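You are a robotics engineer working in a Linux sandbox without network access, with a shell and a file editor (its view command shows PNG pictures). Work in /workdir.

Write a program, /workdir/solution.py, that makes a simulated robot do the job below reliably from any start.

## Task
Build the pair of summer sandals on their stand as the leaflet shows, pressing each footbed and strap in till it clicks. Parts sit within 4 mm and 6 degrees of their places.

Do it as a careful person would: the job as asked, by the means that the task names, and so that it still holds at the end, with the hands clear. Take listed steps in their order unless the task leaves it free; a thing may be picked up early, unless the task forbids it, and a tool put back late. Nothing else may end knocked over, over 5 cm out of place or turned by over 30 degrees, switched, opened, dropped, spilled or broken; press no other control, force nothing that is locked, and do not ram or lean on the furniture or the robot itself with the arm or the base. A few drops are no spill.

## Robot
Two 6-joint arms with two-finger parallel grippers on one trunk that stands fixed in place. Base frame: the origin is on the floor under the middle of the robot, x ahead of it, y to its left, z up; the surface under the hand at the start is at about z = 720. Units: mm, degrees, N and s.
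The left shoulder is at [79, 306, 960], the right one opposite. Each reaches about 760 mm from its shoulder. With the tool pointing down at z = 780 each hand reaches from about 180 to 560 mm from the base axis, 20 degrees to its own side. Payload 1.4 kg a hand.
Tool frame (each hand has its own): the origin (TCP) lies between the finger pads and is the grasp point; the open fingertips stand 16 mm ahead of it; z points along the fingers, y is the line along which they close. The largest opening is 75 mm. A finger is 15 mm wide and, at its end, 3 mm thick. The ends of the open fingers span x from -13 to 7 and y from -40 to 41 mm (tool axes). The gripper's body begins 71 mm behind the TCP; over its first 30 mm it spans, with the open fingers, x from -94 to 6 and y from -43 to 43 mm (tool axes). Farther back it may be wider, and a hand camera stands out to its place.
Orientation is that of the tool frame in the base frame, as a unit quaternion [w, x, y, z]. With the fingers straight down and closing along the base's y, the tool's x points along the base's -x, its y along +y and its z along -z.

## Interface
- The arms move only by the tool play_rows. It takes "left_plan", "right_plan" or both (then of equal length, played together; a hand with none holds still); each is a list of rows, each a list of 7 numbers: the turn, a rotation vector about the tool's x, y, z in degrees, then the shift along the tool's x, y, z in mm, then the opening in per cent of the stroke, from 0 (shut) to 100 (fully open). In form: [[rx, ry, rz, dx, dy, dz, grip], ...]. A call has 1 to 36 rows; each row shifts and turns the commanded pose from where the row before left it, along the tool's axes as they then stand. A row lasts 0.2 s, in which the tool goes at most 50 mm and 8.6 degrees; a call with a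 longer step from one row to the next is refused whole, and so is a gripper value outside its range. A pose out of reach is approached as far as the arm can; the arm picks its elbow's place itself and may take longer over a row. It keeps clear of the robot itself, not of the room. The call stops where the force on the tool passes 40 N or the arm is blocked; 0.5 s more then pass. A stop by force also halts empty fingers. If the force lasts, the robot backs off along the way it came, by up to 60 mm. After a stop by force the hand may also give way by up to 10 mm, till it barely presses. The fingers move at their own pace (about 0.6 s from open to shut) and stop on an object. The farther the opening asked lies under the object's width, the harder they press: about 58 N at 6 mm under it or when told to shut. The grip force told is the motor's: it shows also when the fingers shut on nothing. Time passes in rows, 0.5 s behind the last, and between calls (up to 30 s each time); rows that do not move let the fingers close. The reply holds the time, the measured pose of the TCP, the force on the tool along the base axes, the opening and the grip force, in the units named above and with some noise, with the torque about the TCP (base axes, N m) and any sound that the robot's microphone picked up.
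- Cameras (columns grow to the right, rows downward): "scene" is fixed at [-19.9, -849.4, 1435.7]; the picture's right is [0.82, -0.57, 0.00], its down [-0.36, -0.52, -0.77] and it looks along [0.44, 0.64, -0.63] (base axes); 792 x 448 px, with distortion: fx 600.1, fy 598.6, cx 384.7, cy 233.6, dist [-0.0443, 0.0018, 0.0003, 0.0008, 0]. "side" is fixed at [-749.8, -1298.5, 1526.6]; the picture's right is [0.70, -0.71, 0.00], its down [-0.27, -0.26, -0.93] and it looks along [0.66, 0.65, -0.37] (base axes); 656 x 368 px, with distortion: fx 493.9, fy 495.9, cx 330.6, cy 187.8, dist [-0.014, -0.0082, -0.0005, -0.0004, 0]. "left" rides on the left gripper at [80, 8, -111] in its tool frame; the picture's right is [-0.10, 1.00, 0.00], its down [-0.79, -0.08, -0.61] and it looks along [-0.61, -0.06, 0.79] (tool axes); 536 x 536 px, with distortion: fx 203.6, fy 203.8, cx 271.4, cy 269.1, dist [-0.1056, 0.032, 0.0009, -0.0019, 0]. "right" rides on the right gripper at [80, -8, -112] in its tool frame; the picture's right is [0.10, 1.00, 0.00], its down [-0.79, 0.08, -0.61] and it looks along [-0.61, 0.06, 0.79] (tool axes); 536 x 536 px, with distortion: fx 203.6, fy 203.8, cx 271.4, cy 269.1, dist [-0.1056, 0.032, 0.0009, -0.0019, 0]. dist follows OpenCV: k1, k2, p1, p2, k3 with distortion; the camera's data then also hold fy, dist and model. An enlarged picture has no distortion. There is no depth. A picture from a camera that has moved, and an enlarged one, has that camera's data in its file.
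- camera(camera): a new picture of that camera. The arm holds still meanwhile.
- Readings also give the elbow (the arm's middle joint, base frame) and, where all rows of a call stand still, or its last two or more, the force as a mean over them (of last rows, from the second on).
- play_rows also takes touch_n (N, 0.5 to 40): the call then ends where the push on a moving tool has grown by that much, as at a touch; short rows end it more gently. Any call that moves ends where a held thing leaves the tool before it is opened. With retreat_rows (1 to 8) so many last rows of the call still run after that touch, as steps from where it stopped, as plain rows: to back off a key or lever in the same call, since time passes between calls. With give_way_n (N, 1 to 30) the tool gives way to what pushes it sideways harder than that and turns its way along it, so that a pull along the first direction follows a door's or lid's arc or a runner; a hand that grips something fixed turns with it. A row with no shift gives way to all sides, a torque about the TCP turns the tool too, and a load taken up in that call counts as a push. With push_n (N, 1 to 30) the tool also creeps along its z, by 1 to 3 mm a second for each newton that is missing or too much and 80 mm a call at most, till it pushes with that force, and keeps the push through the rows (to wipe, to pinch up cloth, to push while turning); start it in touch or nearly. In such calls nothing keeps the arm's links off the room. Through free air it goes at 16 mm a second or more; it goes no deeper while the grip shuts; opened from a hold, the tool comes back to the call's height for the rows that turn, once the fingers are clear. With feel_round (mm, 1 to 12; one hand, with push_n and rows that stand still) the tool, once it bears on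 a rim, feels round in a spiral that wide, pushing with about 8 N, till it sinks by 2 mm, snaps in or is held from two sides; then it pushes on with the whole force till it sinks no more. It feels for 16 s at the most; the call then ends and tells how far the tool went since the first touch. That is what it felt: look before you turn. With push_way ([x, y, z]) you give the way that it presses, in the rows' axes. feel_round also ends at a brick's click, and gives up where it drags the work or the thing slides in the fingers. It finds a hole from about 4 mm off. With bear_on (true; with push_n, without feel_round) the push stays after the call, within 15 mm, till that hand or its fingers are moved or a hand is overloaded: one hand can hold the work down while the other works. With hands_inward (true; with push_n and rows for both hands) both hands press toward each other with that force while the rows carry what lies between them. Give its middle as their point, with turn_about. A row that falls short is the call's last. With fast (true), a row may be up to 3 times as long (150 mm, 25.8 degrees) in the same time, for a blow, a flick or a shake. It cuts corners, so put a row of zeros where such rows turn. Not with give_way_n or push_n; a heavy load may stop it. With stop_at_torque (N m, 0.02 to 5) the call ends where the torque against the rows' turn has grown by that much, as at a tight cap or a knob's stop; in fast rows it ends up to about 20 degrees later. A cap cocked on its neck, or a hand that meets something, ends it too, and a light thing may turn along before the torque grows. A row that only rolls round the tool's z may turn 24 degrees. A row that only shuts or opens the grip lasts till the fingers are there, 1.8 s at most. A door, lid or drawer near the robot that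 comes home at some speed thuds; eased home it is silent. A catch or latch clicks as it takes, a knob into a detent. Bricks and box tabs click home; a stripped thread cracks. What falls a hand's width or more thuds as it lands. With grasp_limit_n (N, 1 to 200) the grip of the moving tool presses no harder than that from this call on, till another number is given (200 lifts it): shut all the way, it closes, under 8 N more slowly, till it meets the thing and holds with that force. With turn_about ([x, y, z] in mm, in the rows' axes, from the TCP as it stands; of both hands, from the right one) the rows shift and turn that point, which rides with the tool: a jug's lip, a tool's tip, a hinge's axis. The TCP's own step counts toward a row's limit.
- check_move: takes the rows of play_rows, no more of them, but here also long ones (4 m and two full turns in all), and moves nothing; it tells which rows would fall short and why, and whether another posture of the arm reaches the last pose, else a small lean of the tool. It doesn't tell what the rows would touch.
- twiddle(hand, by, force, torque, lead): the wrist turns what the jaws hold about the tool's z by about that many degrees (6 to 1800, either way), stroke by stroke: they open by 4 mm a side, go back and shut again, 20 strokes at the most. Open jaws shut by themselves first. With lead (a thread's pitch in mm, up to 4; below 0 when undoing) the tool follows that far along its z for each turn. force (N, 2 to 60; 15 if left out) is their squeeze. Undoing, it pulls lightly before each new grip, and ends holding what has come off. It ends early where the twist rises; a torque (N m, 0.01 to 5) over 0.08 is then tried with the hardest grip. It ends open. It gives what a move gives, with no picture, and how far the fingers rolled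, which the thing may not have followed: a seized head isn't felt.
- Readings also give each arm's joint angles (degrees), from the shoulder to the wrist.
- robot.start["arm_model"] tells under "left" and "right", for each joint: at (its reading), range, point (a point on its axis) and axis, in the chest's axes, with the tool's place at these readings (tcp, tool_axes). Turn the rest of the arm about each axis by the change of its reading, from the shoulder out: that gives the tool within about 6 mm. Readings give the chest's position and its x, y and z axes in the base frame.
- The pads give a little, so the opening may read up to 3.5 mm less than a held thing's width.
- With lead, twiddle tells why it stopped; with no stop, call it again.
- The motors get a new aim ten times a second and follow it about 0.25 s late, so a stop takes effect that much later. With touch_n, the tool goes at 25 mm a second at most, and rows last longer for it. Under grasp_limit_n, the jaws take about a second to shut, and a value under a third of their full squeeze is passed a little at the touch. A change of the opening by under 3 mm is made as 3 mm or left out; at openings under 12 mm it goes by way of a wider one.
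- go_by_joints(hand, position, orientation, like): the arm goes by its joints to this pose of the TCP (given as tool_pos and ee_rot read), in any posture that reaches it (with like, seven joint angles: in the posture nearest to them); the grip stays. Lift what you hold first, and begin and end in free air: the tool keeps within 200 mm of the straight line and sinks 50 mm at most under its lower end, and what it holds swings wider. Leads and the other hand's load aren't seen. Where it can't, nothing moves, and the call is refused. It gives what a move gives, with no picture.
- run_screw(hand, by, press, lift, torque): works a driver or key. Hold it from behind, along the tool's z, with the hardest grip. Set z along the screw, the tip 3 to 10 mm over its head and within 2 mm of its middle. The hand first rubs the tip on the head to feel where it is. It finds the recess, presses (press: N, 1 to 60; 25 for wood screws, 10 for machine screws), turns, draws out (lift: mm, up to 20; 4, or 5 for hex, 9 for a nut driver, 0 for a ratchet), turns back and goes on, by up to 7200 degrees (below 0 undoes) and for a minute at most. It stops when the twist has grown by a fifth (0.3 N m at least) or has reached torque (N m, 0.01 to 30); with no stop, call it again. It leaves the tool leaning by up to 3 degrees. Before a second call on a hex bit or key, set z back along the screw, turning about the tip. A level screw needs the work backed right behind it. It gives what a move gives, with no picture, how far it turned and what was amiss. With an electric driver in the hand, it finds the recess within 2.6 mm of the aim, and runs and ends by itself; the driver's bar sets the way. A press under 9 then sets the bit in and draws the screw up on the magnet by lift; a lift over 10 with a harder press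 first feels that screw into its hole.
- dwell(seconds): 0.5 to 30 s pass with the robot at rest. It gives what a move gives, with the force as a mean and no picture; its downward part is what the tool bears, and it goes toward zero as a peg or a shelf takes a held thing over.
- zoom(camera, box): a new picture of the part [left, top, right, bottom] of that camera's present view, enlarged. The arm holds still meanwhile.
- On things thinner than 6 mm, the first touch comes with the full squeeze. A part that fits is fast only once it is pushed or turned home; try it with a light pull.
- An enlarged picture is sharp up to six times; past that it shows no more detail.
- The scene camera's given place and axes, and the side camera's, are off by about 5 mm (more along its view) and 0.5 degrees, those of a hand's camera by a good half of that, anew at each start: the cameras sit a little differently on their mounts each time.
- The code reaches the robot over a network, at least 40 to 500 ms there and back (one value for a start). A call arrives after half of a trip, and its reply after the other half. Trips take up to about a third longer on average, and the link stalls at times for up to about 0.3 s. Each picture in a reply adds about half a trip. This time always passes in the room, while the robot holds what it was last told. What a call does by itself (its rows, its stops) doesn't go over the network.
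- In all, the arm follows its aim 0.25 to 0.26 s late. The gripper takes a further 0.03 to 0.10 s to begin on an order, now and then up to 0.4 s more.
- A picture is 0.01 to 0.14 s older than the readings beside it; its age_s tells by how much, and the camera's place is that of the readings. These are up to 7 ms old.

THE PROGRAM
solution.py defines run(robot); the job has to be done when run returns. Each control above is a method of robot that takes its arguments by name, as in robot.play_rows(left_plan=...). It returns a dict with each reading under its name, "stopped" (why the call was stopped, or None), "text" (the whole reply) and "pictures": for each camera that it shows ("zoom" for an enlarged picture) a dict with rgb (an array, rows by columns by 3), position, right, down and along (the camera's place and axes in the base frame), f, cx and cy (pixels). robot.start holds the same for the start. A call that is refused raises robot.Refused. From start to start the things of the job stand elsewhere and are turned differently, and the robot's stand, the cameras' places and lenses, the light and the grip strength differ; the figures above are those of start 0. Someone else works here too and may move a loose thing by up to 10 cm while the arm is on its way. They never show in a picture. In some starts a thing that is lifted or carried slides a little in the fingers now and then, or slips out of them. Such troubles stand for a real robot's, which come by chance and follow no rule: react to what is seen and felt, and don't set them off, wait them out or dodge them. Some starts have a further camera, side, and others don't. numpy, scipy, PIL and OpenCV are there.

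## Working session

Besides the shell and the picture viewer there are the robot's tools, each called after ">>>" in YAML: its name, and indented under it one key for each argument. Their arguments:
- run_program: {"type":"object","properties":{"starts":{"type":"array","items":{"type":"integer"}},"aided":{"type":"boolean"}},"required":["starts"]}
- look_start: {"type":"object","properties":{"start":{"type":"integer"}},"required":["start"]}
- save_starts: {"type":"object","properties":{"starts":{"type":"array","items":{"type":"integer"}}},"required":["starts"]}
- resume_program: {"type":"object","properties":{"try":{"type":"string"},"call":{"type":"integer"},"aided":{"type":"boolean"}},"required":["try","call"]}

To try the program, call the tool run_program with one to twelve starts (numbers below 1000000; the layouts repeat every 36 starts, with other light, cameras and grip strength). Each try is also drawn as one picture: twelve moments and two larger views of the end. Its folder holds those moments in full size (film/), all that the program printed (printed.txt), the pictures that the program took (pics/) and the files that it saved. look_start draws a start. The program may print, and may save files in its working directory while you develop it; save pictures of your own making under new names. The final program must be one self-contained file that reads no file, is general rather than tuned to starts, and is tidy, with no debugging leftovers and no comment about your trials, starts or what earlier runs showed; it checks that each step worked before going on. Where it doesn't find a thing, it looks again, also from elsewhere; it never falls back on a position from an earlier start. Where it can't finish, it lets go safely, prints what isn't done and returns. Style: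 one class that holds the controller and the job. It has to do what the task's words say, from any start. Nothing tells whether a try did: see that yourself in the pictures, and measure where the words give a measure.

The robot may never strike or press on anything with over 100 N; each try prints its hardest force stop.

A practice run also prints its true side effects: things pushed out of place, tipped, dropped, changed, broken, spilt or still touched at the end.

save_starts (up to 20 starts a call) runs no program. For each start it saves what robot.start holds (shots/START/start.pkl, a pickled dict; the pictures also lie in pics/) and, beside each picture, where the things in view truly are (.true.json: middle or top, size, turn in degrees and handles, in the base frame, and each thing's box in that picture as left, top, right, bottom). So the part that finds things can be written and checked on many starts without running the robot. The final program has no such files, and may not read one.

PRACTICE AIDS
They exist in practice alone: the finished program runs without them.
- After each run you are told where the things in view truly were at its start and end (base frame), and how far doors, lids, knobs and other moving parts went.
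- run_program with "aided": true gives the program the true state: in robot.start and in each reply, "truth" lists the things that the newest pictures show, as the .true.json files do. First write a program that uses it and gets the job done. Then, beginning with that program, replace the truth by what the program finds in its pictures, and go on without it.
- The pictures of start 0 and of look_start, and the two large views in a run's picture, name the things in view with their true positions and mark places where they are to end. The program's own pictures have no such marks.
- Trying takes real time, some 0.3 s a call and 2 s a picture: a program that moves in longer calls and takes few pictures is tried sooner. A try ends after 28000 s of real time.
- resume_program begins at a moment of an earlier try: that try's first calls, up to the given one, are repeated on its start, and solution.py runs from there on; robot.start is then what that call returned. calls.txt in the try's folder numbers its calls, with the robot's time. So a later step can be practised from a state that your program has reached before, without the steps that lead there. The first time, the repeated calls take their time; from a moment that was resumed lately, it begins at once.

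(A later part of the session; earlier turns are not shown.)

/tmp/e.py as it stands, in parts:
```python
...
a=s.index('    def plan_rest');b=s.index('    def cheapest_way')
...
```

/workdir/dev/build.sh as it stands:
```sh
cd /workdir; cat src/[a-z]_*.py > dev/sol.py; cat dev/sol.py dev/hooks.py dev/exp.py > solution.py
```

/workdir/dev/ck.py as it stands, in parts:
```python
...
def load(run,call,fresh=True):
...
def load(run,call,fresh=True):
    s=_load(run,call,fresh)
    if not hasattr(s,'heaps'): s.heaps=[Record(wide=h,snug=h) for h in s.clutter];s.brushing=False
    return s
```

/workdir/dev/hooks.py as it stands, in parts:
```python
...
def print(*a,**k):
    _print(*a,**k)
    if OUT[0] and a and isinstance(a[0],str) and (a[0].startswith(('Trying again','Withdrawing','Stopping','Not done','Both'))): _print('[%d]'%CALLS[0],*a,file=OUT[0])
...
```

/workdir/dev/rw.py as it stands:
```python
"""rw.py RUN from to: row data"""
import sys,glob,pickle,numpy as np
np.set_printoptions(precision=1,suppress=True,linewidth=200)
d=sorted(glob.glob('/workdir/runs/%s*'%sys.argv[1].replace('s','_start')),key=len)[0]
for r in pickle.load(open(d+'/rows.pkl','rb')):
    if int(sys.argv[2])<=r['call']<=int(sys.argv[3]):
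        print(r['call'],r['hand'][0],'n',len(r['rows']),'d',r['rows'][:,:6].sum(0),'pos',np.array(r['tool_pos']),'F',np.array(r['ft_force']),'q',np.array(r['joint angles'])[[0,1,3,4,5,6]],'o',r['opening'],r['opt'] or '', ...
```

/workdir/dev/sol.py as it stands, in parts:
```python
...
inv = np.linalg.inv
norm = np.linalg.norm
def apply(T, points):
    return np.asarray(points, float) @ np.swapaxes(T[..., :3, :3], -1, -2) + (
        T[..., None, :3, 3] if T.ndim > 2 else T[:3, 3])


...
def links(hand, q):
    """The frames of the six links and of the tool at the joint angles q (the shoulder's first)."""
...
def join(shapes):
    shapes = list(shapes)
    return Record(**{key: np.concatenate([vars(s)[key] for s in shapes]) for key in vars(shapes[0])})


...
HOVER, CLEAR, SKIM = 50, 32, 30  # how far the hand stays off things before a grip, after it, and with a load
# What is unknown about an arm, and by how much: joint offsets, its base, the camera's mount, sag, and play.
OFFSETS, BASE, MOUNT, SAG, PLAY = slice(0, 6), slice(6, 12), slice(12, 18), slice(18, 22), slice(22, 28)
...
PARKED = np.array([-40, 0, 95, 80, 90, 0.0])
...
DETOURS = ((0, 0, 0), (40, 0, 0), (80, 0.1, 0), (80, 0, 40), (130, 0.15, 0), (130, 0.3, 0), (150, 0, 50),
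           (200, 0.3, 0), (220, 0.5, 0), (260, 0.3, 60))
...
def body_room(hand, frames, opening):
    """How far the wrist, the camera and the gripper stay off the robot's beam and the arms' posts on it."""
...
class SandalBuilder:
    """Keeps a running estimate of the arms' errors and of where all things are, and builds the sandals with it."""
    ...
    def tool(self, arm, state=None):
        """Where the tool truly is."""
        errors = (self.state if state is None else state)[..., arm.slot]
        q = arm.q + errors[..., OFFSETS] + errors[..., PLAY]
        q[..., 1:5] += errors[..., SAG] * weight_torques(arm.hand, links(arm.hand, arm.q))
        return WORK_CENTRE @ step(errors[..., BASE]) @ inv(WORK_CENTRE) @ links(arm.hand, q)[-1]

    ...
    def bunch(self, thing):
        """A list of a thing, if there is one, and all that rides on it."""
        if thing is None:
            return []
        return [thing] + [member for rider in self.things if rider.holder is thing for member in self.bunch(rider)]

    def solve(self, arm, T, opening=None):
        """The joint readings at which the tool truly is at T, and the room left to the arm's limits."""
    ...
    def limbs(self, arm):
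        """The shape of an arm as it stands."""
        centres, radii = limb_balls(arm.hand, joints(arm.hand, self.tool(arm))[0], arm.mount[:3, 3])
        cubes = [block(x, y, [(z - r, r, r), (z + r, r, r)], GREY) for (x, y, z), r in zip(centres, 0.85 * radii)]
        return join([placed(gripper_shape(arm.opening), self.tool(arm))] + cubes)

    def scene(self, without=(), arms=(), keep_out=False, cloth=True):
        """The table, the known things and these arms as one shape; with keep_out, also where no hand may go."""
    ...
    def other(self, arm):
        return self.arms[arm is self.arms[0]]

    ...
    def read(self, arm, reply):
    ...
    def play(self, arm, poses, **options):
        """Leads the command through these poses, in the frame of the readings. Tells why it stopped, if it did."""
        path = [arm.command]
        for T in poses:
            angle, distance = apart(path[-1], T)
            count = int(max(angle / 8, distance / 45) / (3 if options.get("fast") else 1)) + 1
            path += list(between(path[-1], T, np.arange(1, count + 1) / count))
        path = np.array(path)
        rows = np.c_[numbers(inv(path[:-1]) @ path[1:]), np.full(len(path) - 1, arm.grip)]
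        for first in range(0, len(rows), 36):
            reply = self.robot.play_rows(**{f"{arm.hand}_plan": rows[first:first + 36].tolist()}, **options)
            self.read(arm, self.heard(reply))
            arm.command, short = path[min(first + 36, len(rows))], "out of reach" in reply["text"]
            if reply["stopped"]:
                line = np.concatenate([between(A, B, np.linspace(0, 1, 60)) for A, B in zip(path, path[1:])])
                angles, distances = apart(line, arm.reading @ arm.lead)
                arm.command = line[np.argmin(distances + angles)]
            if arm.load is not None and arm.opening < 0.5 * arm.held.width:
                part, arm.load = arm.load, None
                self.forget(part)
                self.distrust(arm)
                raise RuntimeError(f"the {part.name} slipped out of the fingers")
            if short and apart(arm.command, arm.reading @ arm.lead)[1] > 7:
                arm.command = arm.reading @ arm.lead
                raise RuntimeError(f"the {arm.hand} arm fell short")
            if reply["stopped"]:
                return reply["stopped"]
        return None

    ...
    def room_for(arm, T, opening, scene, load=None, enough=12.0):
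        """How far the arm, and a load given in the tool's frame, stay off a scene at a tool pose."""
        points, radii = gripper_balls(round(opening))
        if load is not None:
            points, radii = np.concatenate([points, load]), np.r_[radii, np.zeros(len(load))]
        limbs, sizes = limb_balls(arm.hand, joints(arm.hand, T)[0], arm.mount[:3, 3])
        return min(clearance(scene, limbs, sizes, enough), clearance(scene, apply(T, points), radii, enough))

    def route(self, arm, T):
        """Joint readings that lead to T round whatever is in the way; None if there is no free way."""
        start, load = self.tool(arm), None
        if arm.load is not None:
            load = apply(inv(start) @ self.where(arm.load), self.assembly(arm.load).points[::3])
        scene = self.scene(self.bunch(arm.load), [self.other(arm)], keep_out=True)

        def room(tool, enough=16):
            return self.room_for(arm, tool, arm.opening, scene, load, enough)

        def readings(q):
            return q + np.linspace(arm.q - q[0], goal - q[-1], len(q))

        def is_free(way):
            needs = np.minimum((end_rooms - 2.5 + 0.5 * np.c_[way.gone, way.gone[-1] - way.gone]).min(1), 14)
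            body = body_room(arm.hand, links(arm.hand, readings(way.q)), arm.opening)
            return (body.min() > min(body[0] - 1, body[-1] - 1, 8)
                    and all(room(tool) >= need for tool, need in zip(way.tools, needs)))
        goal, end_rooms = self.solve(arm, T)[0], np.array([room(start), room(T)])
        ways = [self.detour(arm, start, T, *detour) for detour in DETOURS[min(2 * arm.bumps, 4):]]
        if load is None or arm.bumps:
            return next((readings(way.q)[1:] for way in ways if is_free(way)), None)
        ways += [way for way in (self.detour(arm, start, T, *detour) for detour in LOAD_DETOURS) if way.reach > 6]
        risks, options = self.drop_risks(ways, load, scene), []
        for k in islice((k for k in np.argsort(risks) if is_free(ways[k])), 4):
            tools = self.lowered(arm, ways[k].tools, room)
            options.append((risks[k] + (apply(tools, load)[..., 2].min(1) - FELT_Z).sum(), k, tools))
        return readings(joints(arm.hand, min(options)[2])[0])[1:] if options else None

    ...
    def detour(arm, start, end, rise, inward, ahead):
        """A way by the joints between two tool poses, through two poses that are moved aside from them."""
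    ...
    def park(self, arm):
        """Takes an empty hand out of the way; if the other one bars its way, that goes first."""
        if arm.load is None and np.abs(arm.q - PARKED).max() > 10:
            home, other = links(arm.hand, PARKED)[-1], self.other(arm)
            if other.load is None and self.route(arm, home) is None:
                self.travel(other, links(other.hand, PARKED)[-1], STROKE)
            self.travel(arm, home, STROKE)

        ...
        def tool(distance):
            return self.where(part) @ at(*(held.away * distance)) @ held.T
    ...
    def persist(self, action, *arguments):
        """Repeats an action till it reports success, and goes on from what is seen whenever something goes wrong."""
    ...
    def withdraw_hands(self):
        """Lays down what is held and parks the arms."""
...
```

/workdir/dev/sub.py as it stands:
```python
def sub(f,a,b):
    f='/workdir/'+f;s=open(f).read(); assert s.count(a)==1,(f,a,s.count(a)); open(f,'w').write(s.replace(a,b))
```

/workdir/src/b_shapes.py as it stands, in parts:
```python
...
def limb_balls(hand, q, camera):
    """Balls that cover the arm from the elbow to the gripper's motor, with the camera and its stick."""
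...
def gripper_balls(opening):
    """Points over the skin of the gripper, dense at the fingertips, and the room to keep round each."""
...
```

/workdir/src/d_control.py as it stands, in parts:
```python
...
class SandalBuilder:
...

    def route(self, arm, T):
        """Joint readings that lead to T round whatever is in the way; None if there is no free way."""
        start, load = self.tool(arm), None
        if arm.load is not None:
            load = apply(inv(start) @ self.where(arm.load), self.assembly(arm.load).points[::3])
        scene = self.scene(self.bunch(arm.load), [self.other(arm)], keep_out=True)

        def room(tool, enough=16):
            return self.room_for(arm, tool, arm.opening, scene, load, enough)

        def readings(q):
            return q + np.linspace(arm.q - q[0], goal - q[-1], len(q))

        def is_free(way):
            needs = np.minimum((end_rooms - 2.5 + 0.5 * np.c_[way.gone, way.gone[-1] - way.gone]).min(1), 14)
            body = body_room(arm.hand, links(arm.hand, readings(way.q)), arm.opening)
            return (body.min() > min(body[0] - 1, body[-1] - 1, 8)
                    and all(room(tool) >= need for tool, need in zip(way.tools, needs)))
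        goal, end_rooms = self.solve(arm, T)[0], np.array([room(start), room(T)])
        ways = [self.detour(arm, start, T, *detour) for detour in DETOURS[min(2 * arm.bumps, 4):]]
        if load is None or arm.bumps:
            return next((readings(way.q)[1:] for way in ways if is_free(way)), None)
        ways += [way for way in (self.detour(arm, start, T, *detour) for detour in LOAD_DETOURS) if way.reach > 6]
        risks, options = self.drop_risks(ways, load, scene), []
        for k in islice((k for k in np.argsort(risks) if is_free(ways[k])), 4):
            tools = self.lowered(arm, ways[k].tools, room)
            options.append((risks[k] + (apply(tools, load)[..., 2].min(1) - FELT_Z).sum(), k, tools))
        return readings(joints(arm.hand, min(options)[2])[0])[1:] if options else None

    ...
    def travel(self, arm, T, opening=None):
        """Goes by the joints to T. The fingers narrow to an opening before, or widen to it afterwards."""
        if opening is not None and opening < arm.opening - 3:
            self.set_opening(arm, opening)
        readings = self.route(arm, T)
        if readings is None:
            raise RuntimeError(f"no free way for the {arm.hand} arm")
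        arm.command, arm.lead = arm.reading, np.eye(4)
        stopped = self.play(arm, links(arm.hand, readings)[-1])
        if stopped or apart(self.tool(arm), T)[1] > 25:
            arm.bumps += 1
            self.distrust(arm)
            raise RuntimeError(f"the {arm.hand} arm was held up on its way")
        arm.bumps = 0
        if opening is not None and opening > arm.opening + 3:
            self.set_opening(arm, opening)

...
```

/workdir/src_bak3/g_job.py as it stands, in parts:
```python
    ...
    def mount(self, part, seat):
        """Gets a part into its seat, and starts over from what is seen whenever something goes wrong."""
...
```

```bash
cd /workdir; awk '/^\[690 /,/^\[726 /' runs/038_start4/log.txt | cut -c1-200 | tail -45; ls runs/038_start4/cp | tail -30 | tr '\n' ' '; cat dev/ck.py; python3 dev/rw.py 038s4 690 726 | cut -c1-200
```

```text
   [707] fit r:right platform q=0.75 n=157 d= [ 0.5  1.6  0.3 -3.8  2.5 -5.6]
         off truth [-8.2 -9.2 16.4]
   [708] fit l:white strap q=0.73 n=67 d= [-0.6 -0.2 -0.3 -0.1 -0.2 -0. ]
         off truth [ -8.9 -10.6  -0.1]
   [709] fit r:white strap q=0.89 n=96 d= [ 0.4  0.2  0.2  0.3 -0.1 -0.1]
         off truth [ -8.7 -10.4  -0.1]
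   [711] fit l:right platform q=0.69 n=190 d= [ 0.1 -0.1  0.   0.4 -0.2  0.1]
   [711] fit l:right platform q=0.69 n=190 d= [ 0.1 -0.2  0.1  0.5  0.1  0. ]
         off truth [-8.5 -9.4 16.4]
   [712] fit r:right platform q=0.68 n=165 d= [-0.1  0.1 -0.2  0.2  0.  -0.1]
   [712] fit r:right platform q=0.77 n=158 d= [ 0.3  1.7  0.2 -3.7  2.1 -5.2]
         off truth [-8.5 -9.7 16.4]
   [713] fit l:white strap q=0.87 n=45 d= [-0.5 -0.2  1.1  0.2 -0.9 -0. ]
         off truth [ -8.4 -10.6  -0.6]
   [714] fit r:white strap q=0.92 n=82 d= [ 0.2 -0.1 -1.1 -0.1  0.2 -0.1]
         off truth [ -8.6 -10.8  -0.7]
   is_in True [-0.1  0.2  0.2  0.2 -0.2  2.6]
   [719] fit l:stand q=0.64 n=14 d= [ 0.  -0.1 -0.1  0.3  0.1  0. ]
   [719] fit l:stand q=0.00 n=0 d= [-0. -0.  0. -0.  0.  0.]
         off truth [-6.9 -9.3  0.9]
   [720] fit r:stand q=0.94 n=50 d= [-0.  -0.2  0.1  0.1  0.1 -0. ]
         off truth [-6.9 -9.3  0.9]
   [721] fit l:right platform q=0.75 n=181 d= [ 0.   0.1  0.1  0.2 -0.3 -0.1]
         off truth [ -8.7 -10.   16.4]
   [722] fit r:right platform q=0.67 n=200 d= [-0.1  0.   0.   0.1  0.  -0.2]
   [722] fit r:right platform q=0.70 n=201 d= [-0.6  1.3  0.4 -1.5  0.2 -1.5]
         off truth [ -8.7 -10.1  16.4]
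   plat [2.7 1.2]
   [723] fit l:white strap q=0.81 n=88 d= [-0.   0.3  0.8 -0.  -1.  -0. ]
         off truth [ -8.5 -11.1  -0.3]
   [724] fit r:white strap q=0.90 n=109 d= [-0.1 -0.5 -0.8  0.4  0.6 -0.4]
         off truth [ -7.9 -11.4  -0.6]
[724 t=1081] CHECKPOINT
   is_in False [-0.1 -0.1 -0.4  2.6 -0.5 -1. ]
[724 t=1081] LOCATE right platform
[724 t=1081] CONFIRM right platform
   [725] SHORT ['row 21: the arm would meet the other arm; short by 15.0 mm and 1.0 degrees)']
Trying again: the left arm fell short
[725 t=1090] BACK OFF
[725 t=1090] CHECKPOINT
[725 t=1090] LOCATE right platform
[725 t=1090] CONFIRM right platform
   [726] SHORT ['row 5: the arm would meet the other arm; short by 4.0 mm and 0.0 degrees)']
Trying again: the left arm fell short
[726 t=1093] BACK OFF
490.pkl 506.pkl 516.pkl 557.pkl 603.pkl 618.pkl 627.pkl 665.pkl 680.pkl 690.pkl 724.pkl 725.pkl 726.pkl 727.pkl 728.pkl 729.pkl 730.pkl 731.pkl 732.pkl 733.pkl 734.pkl 735.pkl 736.pkl 737.pkl 738.pkl 739.pkl 740.pkl 741.pkl 742.pkl 743.pkl import sys,pickle,gzip,glob,time,numpy as np
exec(open('/workdir/dev/sol.py').read())
np.set_printoptions(precision=1,suppress=True,linewidth=170)
def load(run,call,fresh=True):
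    d=sorted(glob.glob('/workdir/runs/%s*'%run.replace('s','_start')),key=len)[0]
    s=SandalBuilder.__new__(SandalBuilder);vars(s).update(pickle.load(gzip.open(d+'/cp/%d.pkl'%call)))
    if fresh:
        n=SandalBuilder(Record(start=pickle.load(open('/workdir/shots/0/start.pkl','rb')),Refused=KeyError))
        for a,b in zip(s.things,n.things):
            a.holds=b.holds;a.spare_holds=b.spare_holds
            for k,v in vars(b).items(): vars(a).setdefault(k,v)
    return s
def upgrade(s):
    for t in s.things:
        if not t.fused and t.seat and t.kind!='platform': s.fuse(t,t.seat)
    return s
_load=load
def load(run,call,fresh=True):
    s=_load(run,call,fresh)
    if not hasattr(s,'heaps'): s.heaps=[Record(wide=h,snug=h) for h in s.clutter];s.brushing=False
    return s
691 l n 36 d [ -39.3  -35.9   45.2 -295.7  -28.3  -67.2] pos [508.5 275.7 833. ] F [-0.8  0.7  0.6] q [ 19.   34.6 110.1   3.7 126.6 -42.7] o 3.8   
692 l n 36 d [ -42.4  -16.8   17.8 -312.7   -0.1 -205.7] pos [443.8 -71.9 859. ] F [-0.7  0.7  0.7] q [ 62.9  70.2  80.8 -55.8 167.7 -90.8] o 3.8   
693 l n 6 d [ 0.   0.  -0.1 -7.2 -1.7 -3.6] pos [440.7 -79.3 858.1] F [-0.3  1.2  0.1] q [ 63.5  71.1  78.6 -54.3 168.3 -90.5] o 3.8   
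696 r n 28 d [ -59.5   -2.8  -79.5 -156.   258.8  163.4] pos [ 428.7 -164.7 1005.4] F [-1.3  0.6  0. ] q [  3.9  24.9  76.5  71.1  39.3 -41.3] o 74.9   
703 l n 3 d [ -1.   -0.   -0.2  -2.1 -20.5  -2. ] pos [438.4 -80.3 836.4] F [0.  0.9 0.6] q [ 63.8  76.1  75.9 -60.4 168.5 -94.1] o 3.6   
704 l n 1 d [-0.2  0.1  0.1 -0.4 -2.4 -0.5] pos [438.3 -80.1 833.9] F [0.3 0.6 0.5] q [ 63.8  77.   75.4 -62.1 168.5 -95.8] o 3.6   
705 l n 1 d [-0.   0.  -0.2 -0.4 -0.6 -0.5] pos [437.8 -80.8 833.1] F [-1.3  1.   0.2] q [ 63.9  77.9  74.6 -64.  168.6 -97.2] o 3.6   
710 l n 6 d [  0.4   0.    0.   -1.9 -14.9  -0.7] pos [437.1 -81.9 817.9] F [ 0.6  0.5 -0.9] q [ 64.   79.6  73.  -60.4 168.8 -93.6] o 3.6 {'touch_n': 8}  
715 l n 1 d [-0.  0. -0.  0.  0. -0.] pos [437.1 -81.8 817.6] F [ 0.5 -0.7  0.4] q [ 64.   79.7  73.  -60.5 168.8 -93.7] o 20.6   
716 l n 6 d [ -0.    0.    0.    8.4  -1.1 -31.1] pos [405.5 -80.7 815.5] F [ 1.4 -2.1 -1.8] q [ 67.2  77.5  78.8 -63.3 171.9 -92. ] o 20.6   
717 l n 4 d [ 0.   0.  -0.   3.4 29.9  0.3] pos [405.9 -79.8 842.7] F [ 0.2 -0.7 -0.7] q [ 67.1  72.4  82.4 -61.6 171.8 -92.4] o 20.6   
718 l n 1 d [-0.  0.  0. -0. -0.  0.] pos [405.5 -79.6 845.4] F [0.9 0.2 0.2] q [ 67.1  72.4  82.6 -63.5 171.8 -94.4] o 74.6   
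725 l n 36 d [ 25.8  18.  -16.7 254.6 142.8 305.7] pos [499.3 -16.2 912.1] F [ 0.1  0.3 -0.5] q [ 54.3  57.7  87.3 -42.8 162.2 -83.1] o 74.6   
726 l n 36 d [ 40.9  31.8 -38.6 393.5 146.1 222. ] pos [499.3 -16.2 912.2] F [-0.2 -1.1  0.1] q [ 54.3  57.7  87.3 -42.8 162.2 -83.1] o 74.6   
```

View /workdir/runs/038_start4/film.png

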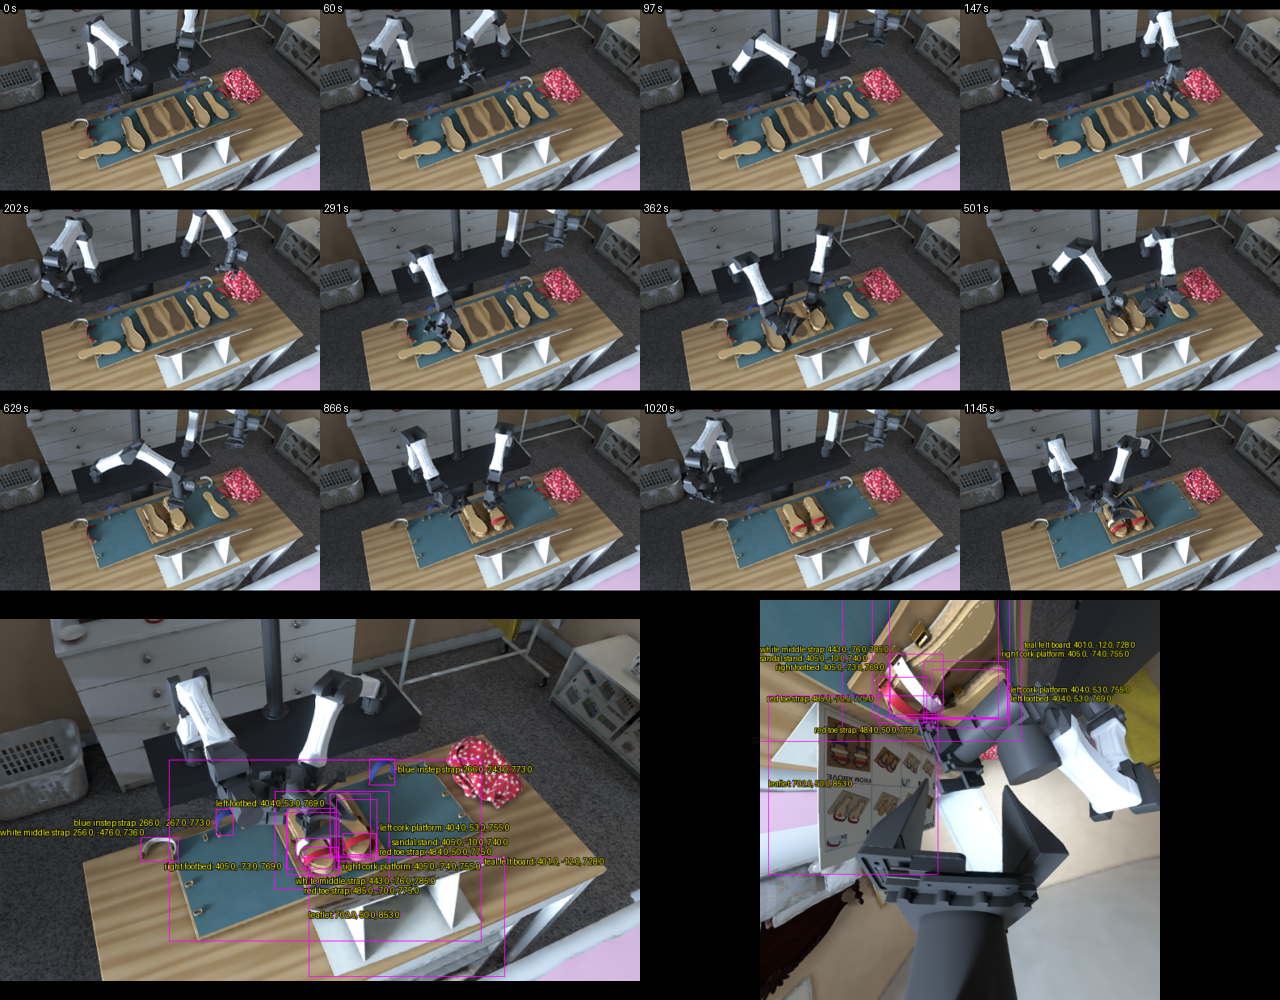

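```bash
cd /workdir; grep -H "SHORT" runs/02[2-9]*/log.txt runs/03*/log.txt | grep -v 038_start4 | sed 's/runs\///' | cut -c1-190 | head -30; grep -c "other arm" runs/028*/calls.txt; cat > dev/aa.py <<'EOF'
exec(open('/workdir/dev/ck.py').read())
for call in (724,726):
    s=load('038s4',call)
    L,R=s.arms
    print(call,L.q,R.q,s.tool(L)[:3,3],s.tool(R)[:3,3],L.reading[:3,3],R.reading[:3,3])
    print(' room true',s.room_for(L,s.tool(L),L.opening,s.limbs(R),enough=80),s.room_for(R,s.tool(R),R.opening,s.limbs(L),enough=80))
    def balls(a):
        c,r=limb_balls(a.hand,a.q,a.mount[:3,3]);p,_=gripper_balls(round(a.opening));p=apply(a.reading,p)
        return np.r_[c,p],np.r_[r,np.zeros(len(p))]
    (a,ra),(b,rb)=balls(L),balls(R)
    D=norm(a[:,None]-b,axis=2)-ra[:,None]-rb;i,j=np.unravel_index(D.argmin(),D.shape);print(' read gap',D.min(),i,j,a[i],b[j],apply(inv(L.reading),a[i]),apply(inv(R.reading),b[j]))
    for arm in s.arms:
        r=s.route(arm,links(arm.hand,PARKED)[-1]);print('  ',arm.hand,None if r is None else len(r))
EOF
python3 dev/aa.py
```

```text
026_start21/log.txt:   [873] SHORT ['row 25: the arm would meet the other arm; short by 9.0 mm and 0.0 degrees)']
runs/028_start198366/calls.txt:0
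runs/028_start291574/calls.txt:0
runs/028_start301869/calls.txt:0
runs/028_start461054/calls.txt:0
runs/028_start472079/calls.txt:0
runs/028_start590499/calls.txt:0
runs/028_start718770/calls.txt:0
runs/028_start724579/calls.txt:0
runs/028_start765454/calls.txt:0
724 [ 67.1  72.5  82.5 -63.7 171.9 -94.6] [  3.9  24.8  76.6  70.9  39.3 -41.2] [391.5 -83.8 844.9] [ 419.3 -176.1 1003.3] [405.5 -79.6 845.4] [ 428.7 -164.7 1005.4]
 room true 80.0 80.0
 read gap 107.78628196252494 110 316 [ 381.  -158.3  895. ] [ 453.9 -171.   973.4] [-64.5  56.2 -43.8] [  6.  -37.5  16. ]
   left 75
   right 28
726 [ 54.2  57.7  87.2 -42.7 162.2 -83.1] [  3.9  24.8  76.6  70.9  39.3 -41.2] [485.4 -24.3 913.2] [ 419.3 -176.1 1003.3] [499.3 -16.2 912.2] [ 428.7 -164.7 1005.4]
 room true 20.41241192905123 11.735449923866895
 read gap 22.141490046189823 8 289 [ 360.9 -117.8  963.3] [ 394.9 -138.  1011.3] [ -49.4   44.7 -166.3] [ 6. 40. 16.]
   left 63
   right 28
```

```bash
cd /workdir; python3 dev/lg.py 038s8 440 480 | cut -c1-260; python3 dev/rw.py 038s8 462 472 | cut -c1-220; echo; python3 dev/lg.py 038s30238 590 760 | cut -c1-330
```

```text
 [446] HEARD snap [[0.5, 1.2, 16.7]] r:ST.78/74 r:rp.57/186 r:rp.42/183!3 plat [0.7 1.2] clicked True
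[451 t=755] TAKE right red strap at [625.7 -525.7 733.3] w 2.6 toolz [7. -2. -7.] cost 4.4 q [-27. 64. 72. -0. 84. 1.] r:rs.86/166 s0.9(2) s0.6(3) s2.4(1) r:rs.89/88
[464 t=777] PUT right red strap right opening 2.7 toolz [7. 7. -1.] cost 5.2 q [13. 65. 106. -75. 58. -89.]
[466] TEST DROP at row 12 of 17
Trying again: the right arm was held up on its way
[467 t=792] BACK OFF
[469 t=794] PUT right red strap REST [596.5 -276.6 739.4] opening 2.7 toolz [7. -2. -7.] cost 0.1 q [3. 49. 101. -12. 105. 16.] r:rs.90/95 s0.5(4) s1.3(1)
462 r n 7 d [ -0.1  -0.1   0.2 -27.8   5.3 -28.7] pos [ 610.2 -550.3  772.7] F [ 2.5 -1.9 -0.9] q [-26.   59.7  71.5   5.4  84.8   2.1] o 2.7   
463 r n 1 d [-0.1 -0.7 -0.1 -6.  -0.3 -3. ] pos [ 612.  -551.9  779.6] F [-0.3  0.1 -0.1] q [-26.1  59.1  71.3   5.7  84.8   2.2] o 2.7   
465 r n 36 d [ -22.7  -50.5 -102.1 -192.   238.9   16.7] pos [ 608.8 -194.6  845.9] F [ 0.9 -0.1 -1.7] q [  6.6  48.7 120.4 -67.5  61.6 -75.6] o 2.7   
466 r n 15 d [  3.4 -10.5 -17.6 -45.7  13.1  60.2] pos [ 625.1 -116.3  842.9] F [-1.2  0.4  1.1] q [ 13.2  59.5 109.1 -73.4  58.2 -89.3] o 11.8   
467 r n 1 d [0. 0. 0. 0. 0. 0.] pos [ 625.8 -116.9  844.1] F [ 0.5 -0.1 -0.2] q [ 13.1  59.5 109.  -73.4  58.1 -89.3] o 2.7   
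468 l n 1 d [ 0.4  0.1 -0.  -1.4  1.4  0.6] pos [ 251.4  459.7 1017.5] F [-0.5 -0.4 -0.5] q [-40.6   0.9  94.5  79.9  88.5  -1. ] o 74.5   
469 r n 1 d [ 0.7  0.1 -0.9  1.  -3.5  0.5] pos [ 626.2 -118.   844.6] F [ 0.5  0.7 -0.3] q [ 13.   59.5 109.  -73.4  58.1 -90. ] o 2.7   
470 r n 36 d [  17.7   57.9  116.3  219.3 -102.8  -52.5] pos [ 600.7 -301.2  800.5] F [-0.5 -0.7 -0.2] q [  3.1  43.9  95.5  -2.5 104.7  15.7] o 2.7   
471 r n 6 d [ 0.   0.  -0.1 24.5 -4.8  6.1] pos [ 586.9 -301.   778.4] F [ 0.7  0.5 -0.5] q [  3.3  44.6 100.5  -8.1 104.8  15.8] o 2.7   

 l:ws.92/129 r:ws.91/71 in:True [-0.1 0.8 0.1 0.2 -0.2 2.2]
[591 t=1190] PRESS white strap [0. 0. 51.6] r:ST.90/70 r:ws.93/121 s0.9(1) [601] HEARD snap [[0.1, 0.2, 12.8]] r:ST.84/68 r:lp.68/304 r:lp.70/303 plat [1.1 1.2] clicked True
[606 t=1226] TAKE left white strap at [246.9 331.4 740.1] w 2.6 toolz [-0. 2. -10.] cost 4.0 q [-14. 20. 142. 17. 101. 86.] l:ws.83/130 s1.0(1) s0.9(1) l:ws.80/130!4
[622 t=1278] PUT left white strap REST [421.3 216.9 738.5] opening 3.6 toolz [2. 2. -10.] cost 0.0 q [15. 45. 96. 32. 106. 77.]
[623] TEST DROP at row 14 of 34
Trying again: the white strap slipped out of the fingers
[624 t=1290] BACK OFF
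[625 t=1291] LOCATE white strap
[625 t=1291] OVERVIEW left [379. 316.]
[633 t=1299] OVERVIEW left [391. 320.]
FOUND white strap [394. 609.2 755.9] off truth [-35.6 243.6 9.3]
[640 t=1304] CONFIRM white strap l:ws.12/151!17 l:ws.11/153!13 l:ws.12/140!14 l:ws.15/176!17 sure False
[644 t=1320] OVERVIEW left [474. 359.]
FOUND white strap [413.9 363.5 770.2] off truth [-9.1 1.9 -7.9]
[651 t=1326] CONFIRM white strap l:ws.49/121!14 l:ws.85/97!25 l:ws.88/153!3 l:BO.79/40 sure True
[656 t=1341] TAKE left white strap at [421.2 356.2 776.2] w 2.6 toolz [-2. -2. -9.] cost 11.0 q [-21. 51. 76. 70. 82. 25.] l:ws.83/167 s3.3(3) s0.7(2) l:ws.82/134!16
[670 t=1366] PUT left white strap REST [421.1 217. 738.4] opening 2.2 toolz [5. 5. -7.] cost 0.0 q [24. 28. 136. -2. 132. 68.] l:ws.78/111!3 s0.8(4) s4.2B6(2) l:ws.85/166!5
[687 t=1398] TAKE left white strap at [424.2 217.3 738.8] w 2.6 toolz [1. -8. -6.] cost 6.6 q [-6. 52. 94. 35. 35. -92.] l:ws.92/139 s1.0(2) s1.1(1) s2.6(1) l:ws.56/45!3 l:ws.61/52!9
[699 t=1422] PUT left white strap right opening 5.0 toolz [6. -6. -6.] cost 0.5 q [65. 52. 100. -27. 105. -108.] l:ws.92/53!8 l:ST.74/36 r:ST.85/45 r:ws.84/114 l:rp.76/191 r:rp.66/227 r:rp.70/221 l:ws.93/54 r:ws.86/113
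Trying again: the white strap can't be put down as it is held
[711 t=1452] BACK OFF
[713 t=1458] PUT left white strap right opening 5.0 toolz [6. -6. -5.] cost 2.2 q [66. 54. 101. -34. 110. -108.] l:ws.92/56 l:ST.93/23 r:ST.99/34 r:ws.70/73 r:ws.69/74 l:rp.71/205 r:rp.64/216 r:rp.66/226 l:ws.92/54 r:ws.71/74 s1.0(1) l:rp.70/230 l:rp.71/226 r:rp.67/150 r:rp.70/164 l:ws.94/52 r:ws.87/76 s0.8(2) l:rp.72/227 r:rp.7
[748 t=1495] PRESS white strap [0. 0. 51.6] r:ST.79/54 r:ws.83/118 s1.3(1) [759] HEARD snap [[1.0, -0.3, 16.6]]
```

```bash
cd /workdir; cp dev/sol.py dev/sol_038.py; cat > /tmp/t3.py <<'EOF'
import sys; sys.path.insert(0,'/workdir/dev')
from sub import sub
B,C,D,E,F,G=('src/'+n+'.py' for n in ('b_shapes','c_vision','d_control','e_seeing','f_plan','g_job'))
sub(D,'''        scene = self.scene(self.bunch(arm.load), [self.other(arm)], keep_out=True)

        def room(tool, enough=16):
            return self.room_for(arm, tool, arm.opening, scene, load, enough)

        def readings(q):
            return q + np.linspace(arm.q - q[0], goal - q[-1], len(q))

        def is_free(way):
            needs = np.minimum((end_rooms - 2.5 + 0.5 * np.c_[way.gone, way.gone[-1] - way.gone]).min(1), 14)
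            body = body_room(arm.hand, links(arm.hand, readings(way.q)), arm.opening)
            return (body.min() > min(body[0] - 1, body[-1] - 1, 8)
                    and all(room(tool) >= need for tool, need in zip(way.tools, needs)))
        goal, end_rooms = self.solve(arm, T)[0], np.array([room(start), room(T)])
        ways = [self.detour(arm, start, T, *detour) for detour in DETOURS[min(2 * arm.bumps, 4):]]
        if load is None or arm.bumps:
            return next((readings(way.q)[1:] for way in ways if is_free(way)), None)
''','''        scene, other = self.scene(self.bunch(arm.load), keep_out=True), self.limbs(self.other(arm))
        goal = self.solve(arm, T)[0]

        def room(tool, enough, shape=join([scene, other])):
            return self.room_for(arm, tool, arm.opening, shape, load, enough)

        def readings(q):
            return q + np.linspace(arm.q - q[0], goal - q[-1], len(q))

        def keeps_off(way, shape, gap):
            ends = np.array([room(tool, gap + 2, shape) for tool in (start, T)])
            needs = np.minimum((ends - 2.5 + 0.5 * np.c_[way.gone, way.gone[-1] - way.gone]).min(1), gap)
            return all(room(tool, gap + 2, shape) >= need for tool, need in zip(way.tools, needs))

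        def is_free(way):
            body = body_room(arm.hand, links(arm.hand, readings(way.q)), arm.opening)
            return (body.min() > min(body[0] - 1, body[-1] - 1, 8)
                    and keeps_off(way, scene, WAY_GAP) and keeps_off(way, other, ARM_GAP))
        # After a way has failed, other ways come first.
        ways = [self.detour(arm, start, T, *detour) for detour in np.roll(DETOURS, -2 * arm.bumps, 0)]
        if load is None or arm.bumps:
            return next((readings(way.q)[1:] for way in ways if is_free(way)), None)
''')
sub(D,'''# What is unknown about an arm''','''WAY_GAP, ARM_GAP = 14, 35  # how far a travelling arm stays off things, and off the other arm
# What is unknown about an arm''')
sub(D,'''                arm.command = arm.reading @ arm.lead
                raise RuntimeError(f"the {arm.hand} arm fell short")''','''                arm.command, arm.bumps = arm.reading @ arm.lead, arm.bumps + 1
                raise RuntimeError(f"the {arm.hand} arm fell short")''')
sub(D,'''            if other.load is None and self.route(arm, home) is None:
''','''            if other.load is None and (arm.bumps > other.bumps or self.route(arm, home) is None):
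''')
EOF
python3 /tmp/t3.py; sh dev/build.sh; sed -n '/def park/,$p' src/d_control.py
cat > dev/pk.py <<'EOF'
import importlib.util,os
exec(open('/workdir/dev/ck.py').read())
sp=importlib.util.spec_from_file_location('O','/workdir/dev/sol_038.py');O=importlib.util.module_from_spec(sp);sp.loader.exec_module(O)
n=0;t=[0,0]
for run in sys.argv[1:]:
    d=sorted(glob.glob('/workdir/runs/%s*'%run.replace('s','_start')),key=len)[0]
    for c in sorted(int(f[:-4]) for f in os.listdir(d+'/cp')):
        if run=='038s4' and c>727: continue
        s=load(run,c,False)
        if not all(np.abs(a.q-PARKED).max()>10 for a in s.arms): continue
        out=[]
        for a in s.arms:
            if a.load is not None: out.append('load');continue
            h=links(a.hand,PARKED)[-1];t0=time.time();r=s.route(a,h);t1=time.time();o=O.SandalBuilder.route(s,a,h);t[0]+=t1-t0;t[1]+=time.time()-t1
            out.append((None if o is None else len(o),None if r is None else len(r)));n+=1
        if any(o!='load' and (o[0]!=o[1] or o[1] is None) for o in out): print(run,c,out)
print(n,t)
EOF
python3 dev/pk.py 038s4 038s17 038s20 038s28 038s30238 038s8 038s1
```

```text
    def park(self, arm):
        """Takes an empty hand out of the way; if the other one bars its way, that goes first."""
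        if arm.load is None and np.abs(arm.q - PARKED).max() > 10:
            home, other = links(arm.hand, PARKED)[-1], self.other(arm)
            if other.load is None and (arm.bumps > other.bumps or self.route(arm, home) is None):
                self.travel(other, links(other.hand, PARKED)[-1], STROKE)
            self.travel(arm, home, STROKE)
038s4 724 [(75, None), (28, 28)]
038s4 725 [(63, None), (28, 28)]
038s4 726 [(63, None), (28, 28)]
038s4 727 [(63, None), (28, 28)]
038s28 457 [(30, 30), (65, 75)]
038s28 652 [(67, 77), (28, 28)]
038s30238 591 [(66, 75), (32, 32)]
038s8 695 [(40, 40), (66, None)]
038s1 824 [(57, 66), (37, 37)]
145 [16.27801489830017, 9.427685976028442]
```

```bash
cd /workdir; cat > /tmp/t4.py <<'EOF'
import sys; sys.path.insert(0,'/workdir/dev')
from sub import sub
B,C,D,E,F,G=('src/'+n+'.py' for n in ('b_shapes','c_vision','d_control','e_seeing','f_plan','g_job'))
sub(D,'''    def route(self, arm, T):''','''    def route(self, arm, T, arm_gap=ARM_GAP):''')
sub(D,'''shape=join([scene, other])):''','''shape=scene):''')
sub(D,'''keeps_off(way, other, ARM_GAP))''','''keeps_off(way, other, arm_gap))''')
sub(D,'''        readings = self.route(arm, T)
        if readings is None:
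''','''        readings = self.route(arm, T)
        if readings is None:
            readings = self.route(arm, T, WAY_GAP)
        if readings is None:
''')
sub(D,'''                    and keeps_off(way, scene, WAY_GAP) and keeps_off(way, other, arm_gap))
        # After''','''                    and keeps_off(way, scene, WAY_GAP) and keeps_off(way, other, arm_gap))

        # After''')
EOF
python3 /tmp/t4.py; cat > dev/exp.py <<'EOF'
RESUME='/workdir/runs/038_start4/cp/726.pkl'
def experiment(s,robot):
    s.persist(s.advance,*s.task);s.withdraw_hands()
EOF
sh dev/build.sh; sed -n '/def route/,/def detour/p' src/d_control.py; grep -n '.\{121,\}' src/*.py
```

```text
    def route(self, arm, T, arm_gap=ARM_GAP):
        """Joint readings that lead to T round whatever is in the way; None if there is no free way."""
        start, load = self.tool(arm), None
        if arm.load is not None:
            load = apply(inv(start) @ self.where(arm.load), self.assembly(arm.load).points[::3])
        scene, other = self.scene(self.bunch(arm.load), keep_out=True), self.limbs(self.other(arm))
        goal = self.solve(arm, T)[0]

        def room(tool, enough, shape=scene):
            return self.room_for(arm, tool, arm.opening, shape, load, enough)

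        def readings(q):
            return q + np.linspace(arm.q - q[0], goal - q[-1], len(q))

        def keeps_off(way, shape, gap):
            ends = np.array([room(tool, gap + 2, shape) for tool in (start, T)])
            needs = np.minimum((ends - 2.5 + 0.5 * np.c_[way.gone, way.gone[-1] - way.gone]).min(1), gap)
            return all(room(tool, gap + 2, shape) >= need for tool, need in zip(way.tools, needs))

        def is_free(way):
            body = body_room(arm.hand, links(arm.hand, readings(way.q)), arm.opening)
            return (body.min() > min(body[0] - 1, body[-1] - 1, 8)
                    and keeps_off(way, scene, WAY_GAP) and keeps_off(way, other, arm_gap))

        # After a way has failed, other ways come first.
        ways = [self.detour(arm, start, T, *detour) for detour in np.roll(DETOURS, -2 * arm.bumps, 0)]
        if load is None or arm.bumps:
            return next((readings(way.q)[1:] for way in ways if is_free(way)), None)
        ways += [way for way in (self.detour(arm, start, T, *detour) for detour in LOAD_DETOURS) if way.reach > 6]
        risks, options = self.drop_risks(ways, load, scene), []
        for k in islice((k for k in np.argsort(risks) if is_free(ways[k])), 4):
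            tools = self.lowered(arm, ways[k].tools, room)
            options.append((risks[k] + (apply(tools, load)[..., 2].min(1) - FELT_Z).sum(), k, tools))
        return readings(joints(arm.hand, min(options)[2])[0])[1:] if options else None

    @staticmethod
    def detour(arm, start, end, rise, inward, ahead):
```

>>> resume_program:
  try: "038_start4"
  call: 726
  aided: true

```text
start 4: the program ran to its end; ended at 1224 s after 71 calls; force stops 0; side effects: none; picture: runs/039_start4/film.png
truly, at the start (base frame, mm): sandal stand middle [406.0, -12.0, 740.0], turned -90.0 degrees; left cork platform middle [436.0, 199.0, 741.0], turned -90.0 degrees; right cork platform middle [436.0, -222.0, 741.0], turned -90.0 degrees; left footbed middle [463.0, -416.0, 735.0], turned -5.0 degrees; red toe strap middle [337.0, -431.0, 739.0], turned -16.0 degrees; white middle strap middle [242.0, 376.0, 735.0], turned -178.0 degrees; blue instep strap middle [266.0, -267.0, 773.0], turned -90.0 degrees; right footbed middle [435.0, 325.0, 735.0], turned -90.0 degrees; red toe strap middle [376.0, 414.0, 739.0], turned -167.0 degrees; white middle strap middle [256.0, -476.0, 736.0], turned -121.0 degrees; blue instep strap middle [266.0, 243.0, 773.0], turned -90.0 degrees; teal felt board middle [401.0, -12.0, 728.0], turned -90.0 degrees; leaflet middle [702.0, 50.0, 853.0], turned -93.0 degrees
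truly, at the end (base frame, mm): sandal stand middle [405.0, -10.0, 740.0], turned -90.0 degrees; left cork platform middle [404.0, 53.0, 755.0], turned -90.0 degrees; right cork platform middle [405.0, -72.0, 755.0], turned -90.0 degrees; left footbed middle [404.0, 53.0, 769.0], turned -90.0 degrees; red toe strap middle [484.0, 50.0, 775.0], turned 90.0 degrees; white middle strap middle [444.0, -74.0, 783.0], turned 90.0 degrees; blue instep strap middle [266.0, -267.0, 773.0], turned -90.0 degrees; right footbed middle [405.0, -72.0, 769.0], turned -89.0 degrees; red toe strap middle [486.0, -68.0, 775.0], turned 90.0 degrees; white middle strap middle [256.0, -476.0, 736.0], turned -121.0 degrees; blue instep strap middle [266.0, 243.0, 773.0], turned -90.0 degrees; floral shorts middle [359.0, 569.0, 754.0], its own corners (two of the hem, then the upper outer ends) [[349.0, 523.0, 721.0], [478.0, 532.0, 721.0], [478.0, 636.0, 725.0], [329.0, 662.0, 722.0]], the middle of its top edge [435.0, 589.0, 721.0], 18% lying open
```

```bash
cd /workdir; python3 dev/unused.py; cp dev/sol.py solution.py; cp dev/sol.py dev/pure_040.py; md5sum solution.py; wc -l solution.py; grep -n "open(\|pickle\|truth" solution.py | grep -v can_open; python3 - <<'EOF'
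import random
r=random.SystemRandom(); s=[r.randrange(100,1000000) for _ in range(10)]
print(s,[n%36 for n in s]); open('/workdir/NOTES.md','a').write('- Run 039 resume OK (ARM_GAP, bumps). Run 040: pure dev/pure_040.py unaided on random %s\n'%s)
EOF
rm -rf runs/02[2-5]_*/pics runs/01*/pics; df -h /workdir | tail -1
```

```text
edecf224e56f5f34b4607e62d2f6ff7b  solution.py
1892 solution.py
[716551, 63393, 687193, 177963, 378703, 826259, 722414, 516740, 486843, 99124] [7, 33, 25, 15, 19, 23, 2, 32, 15, 16]
/dev/vda        252G   15G   67G  18% /
```

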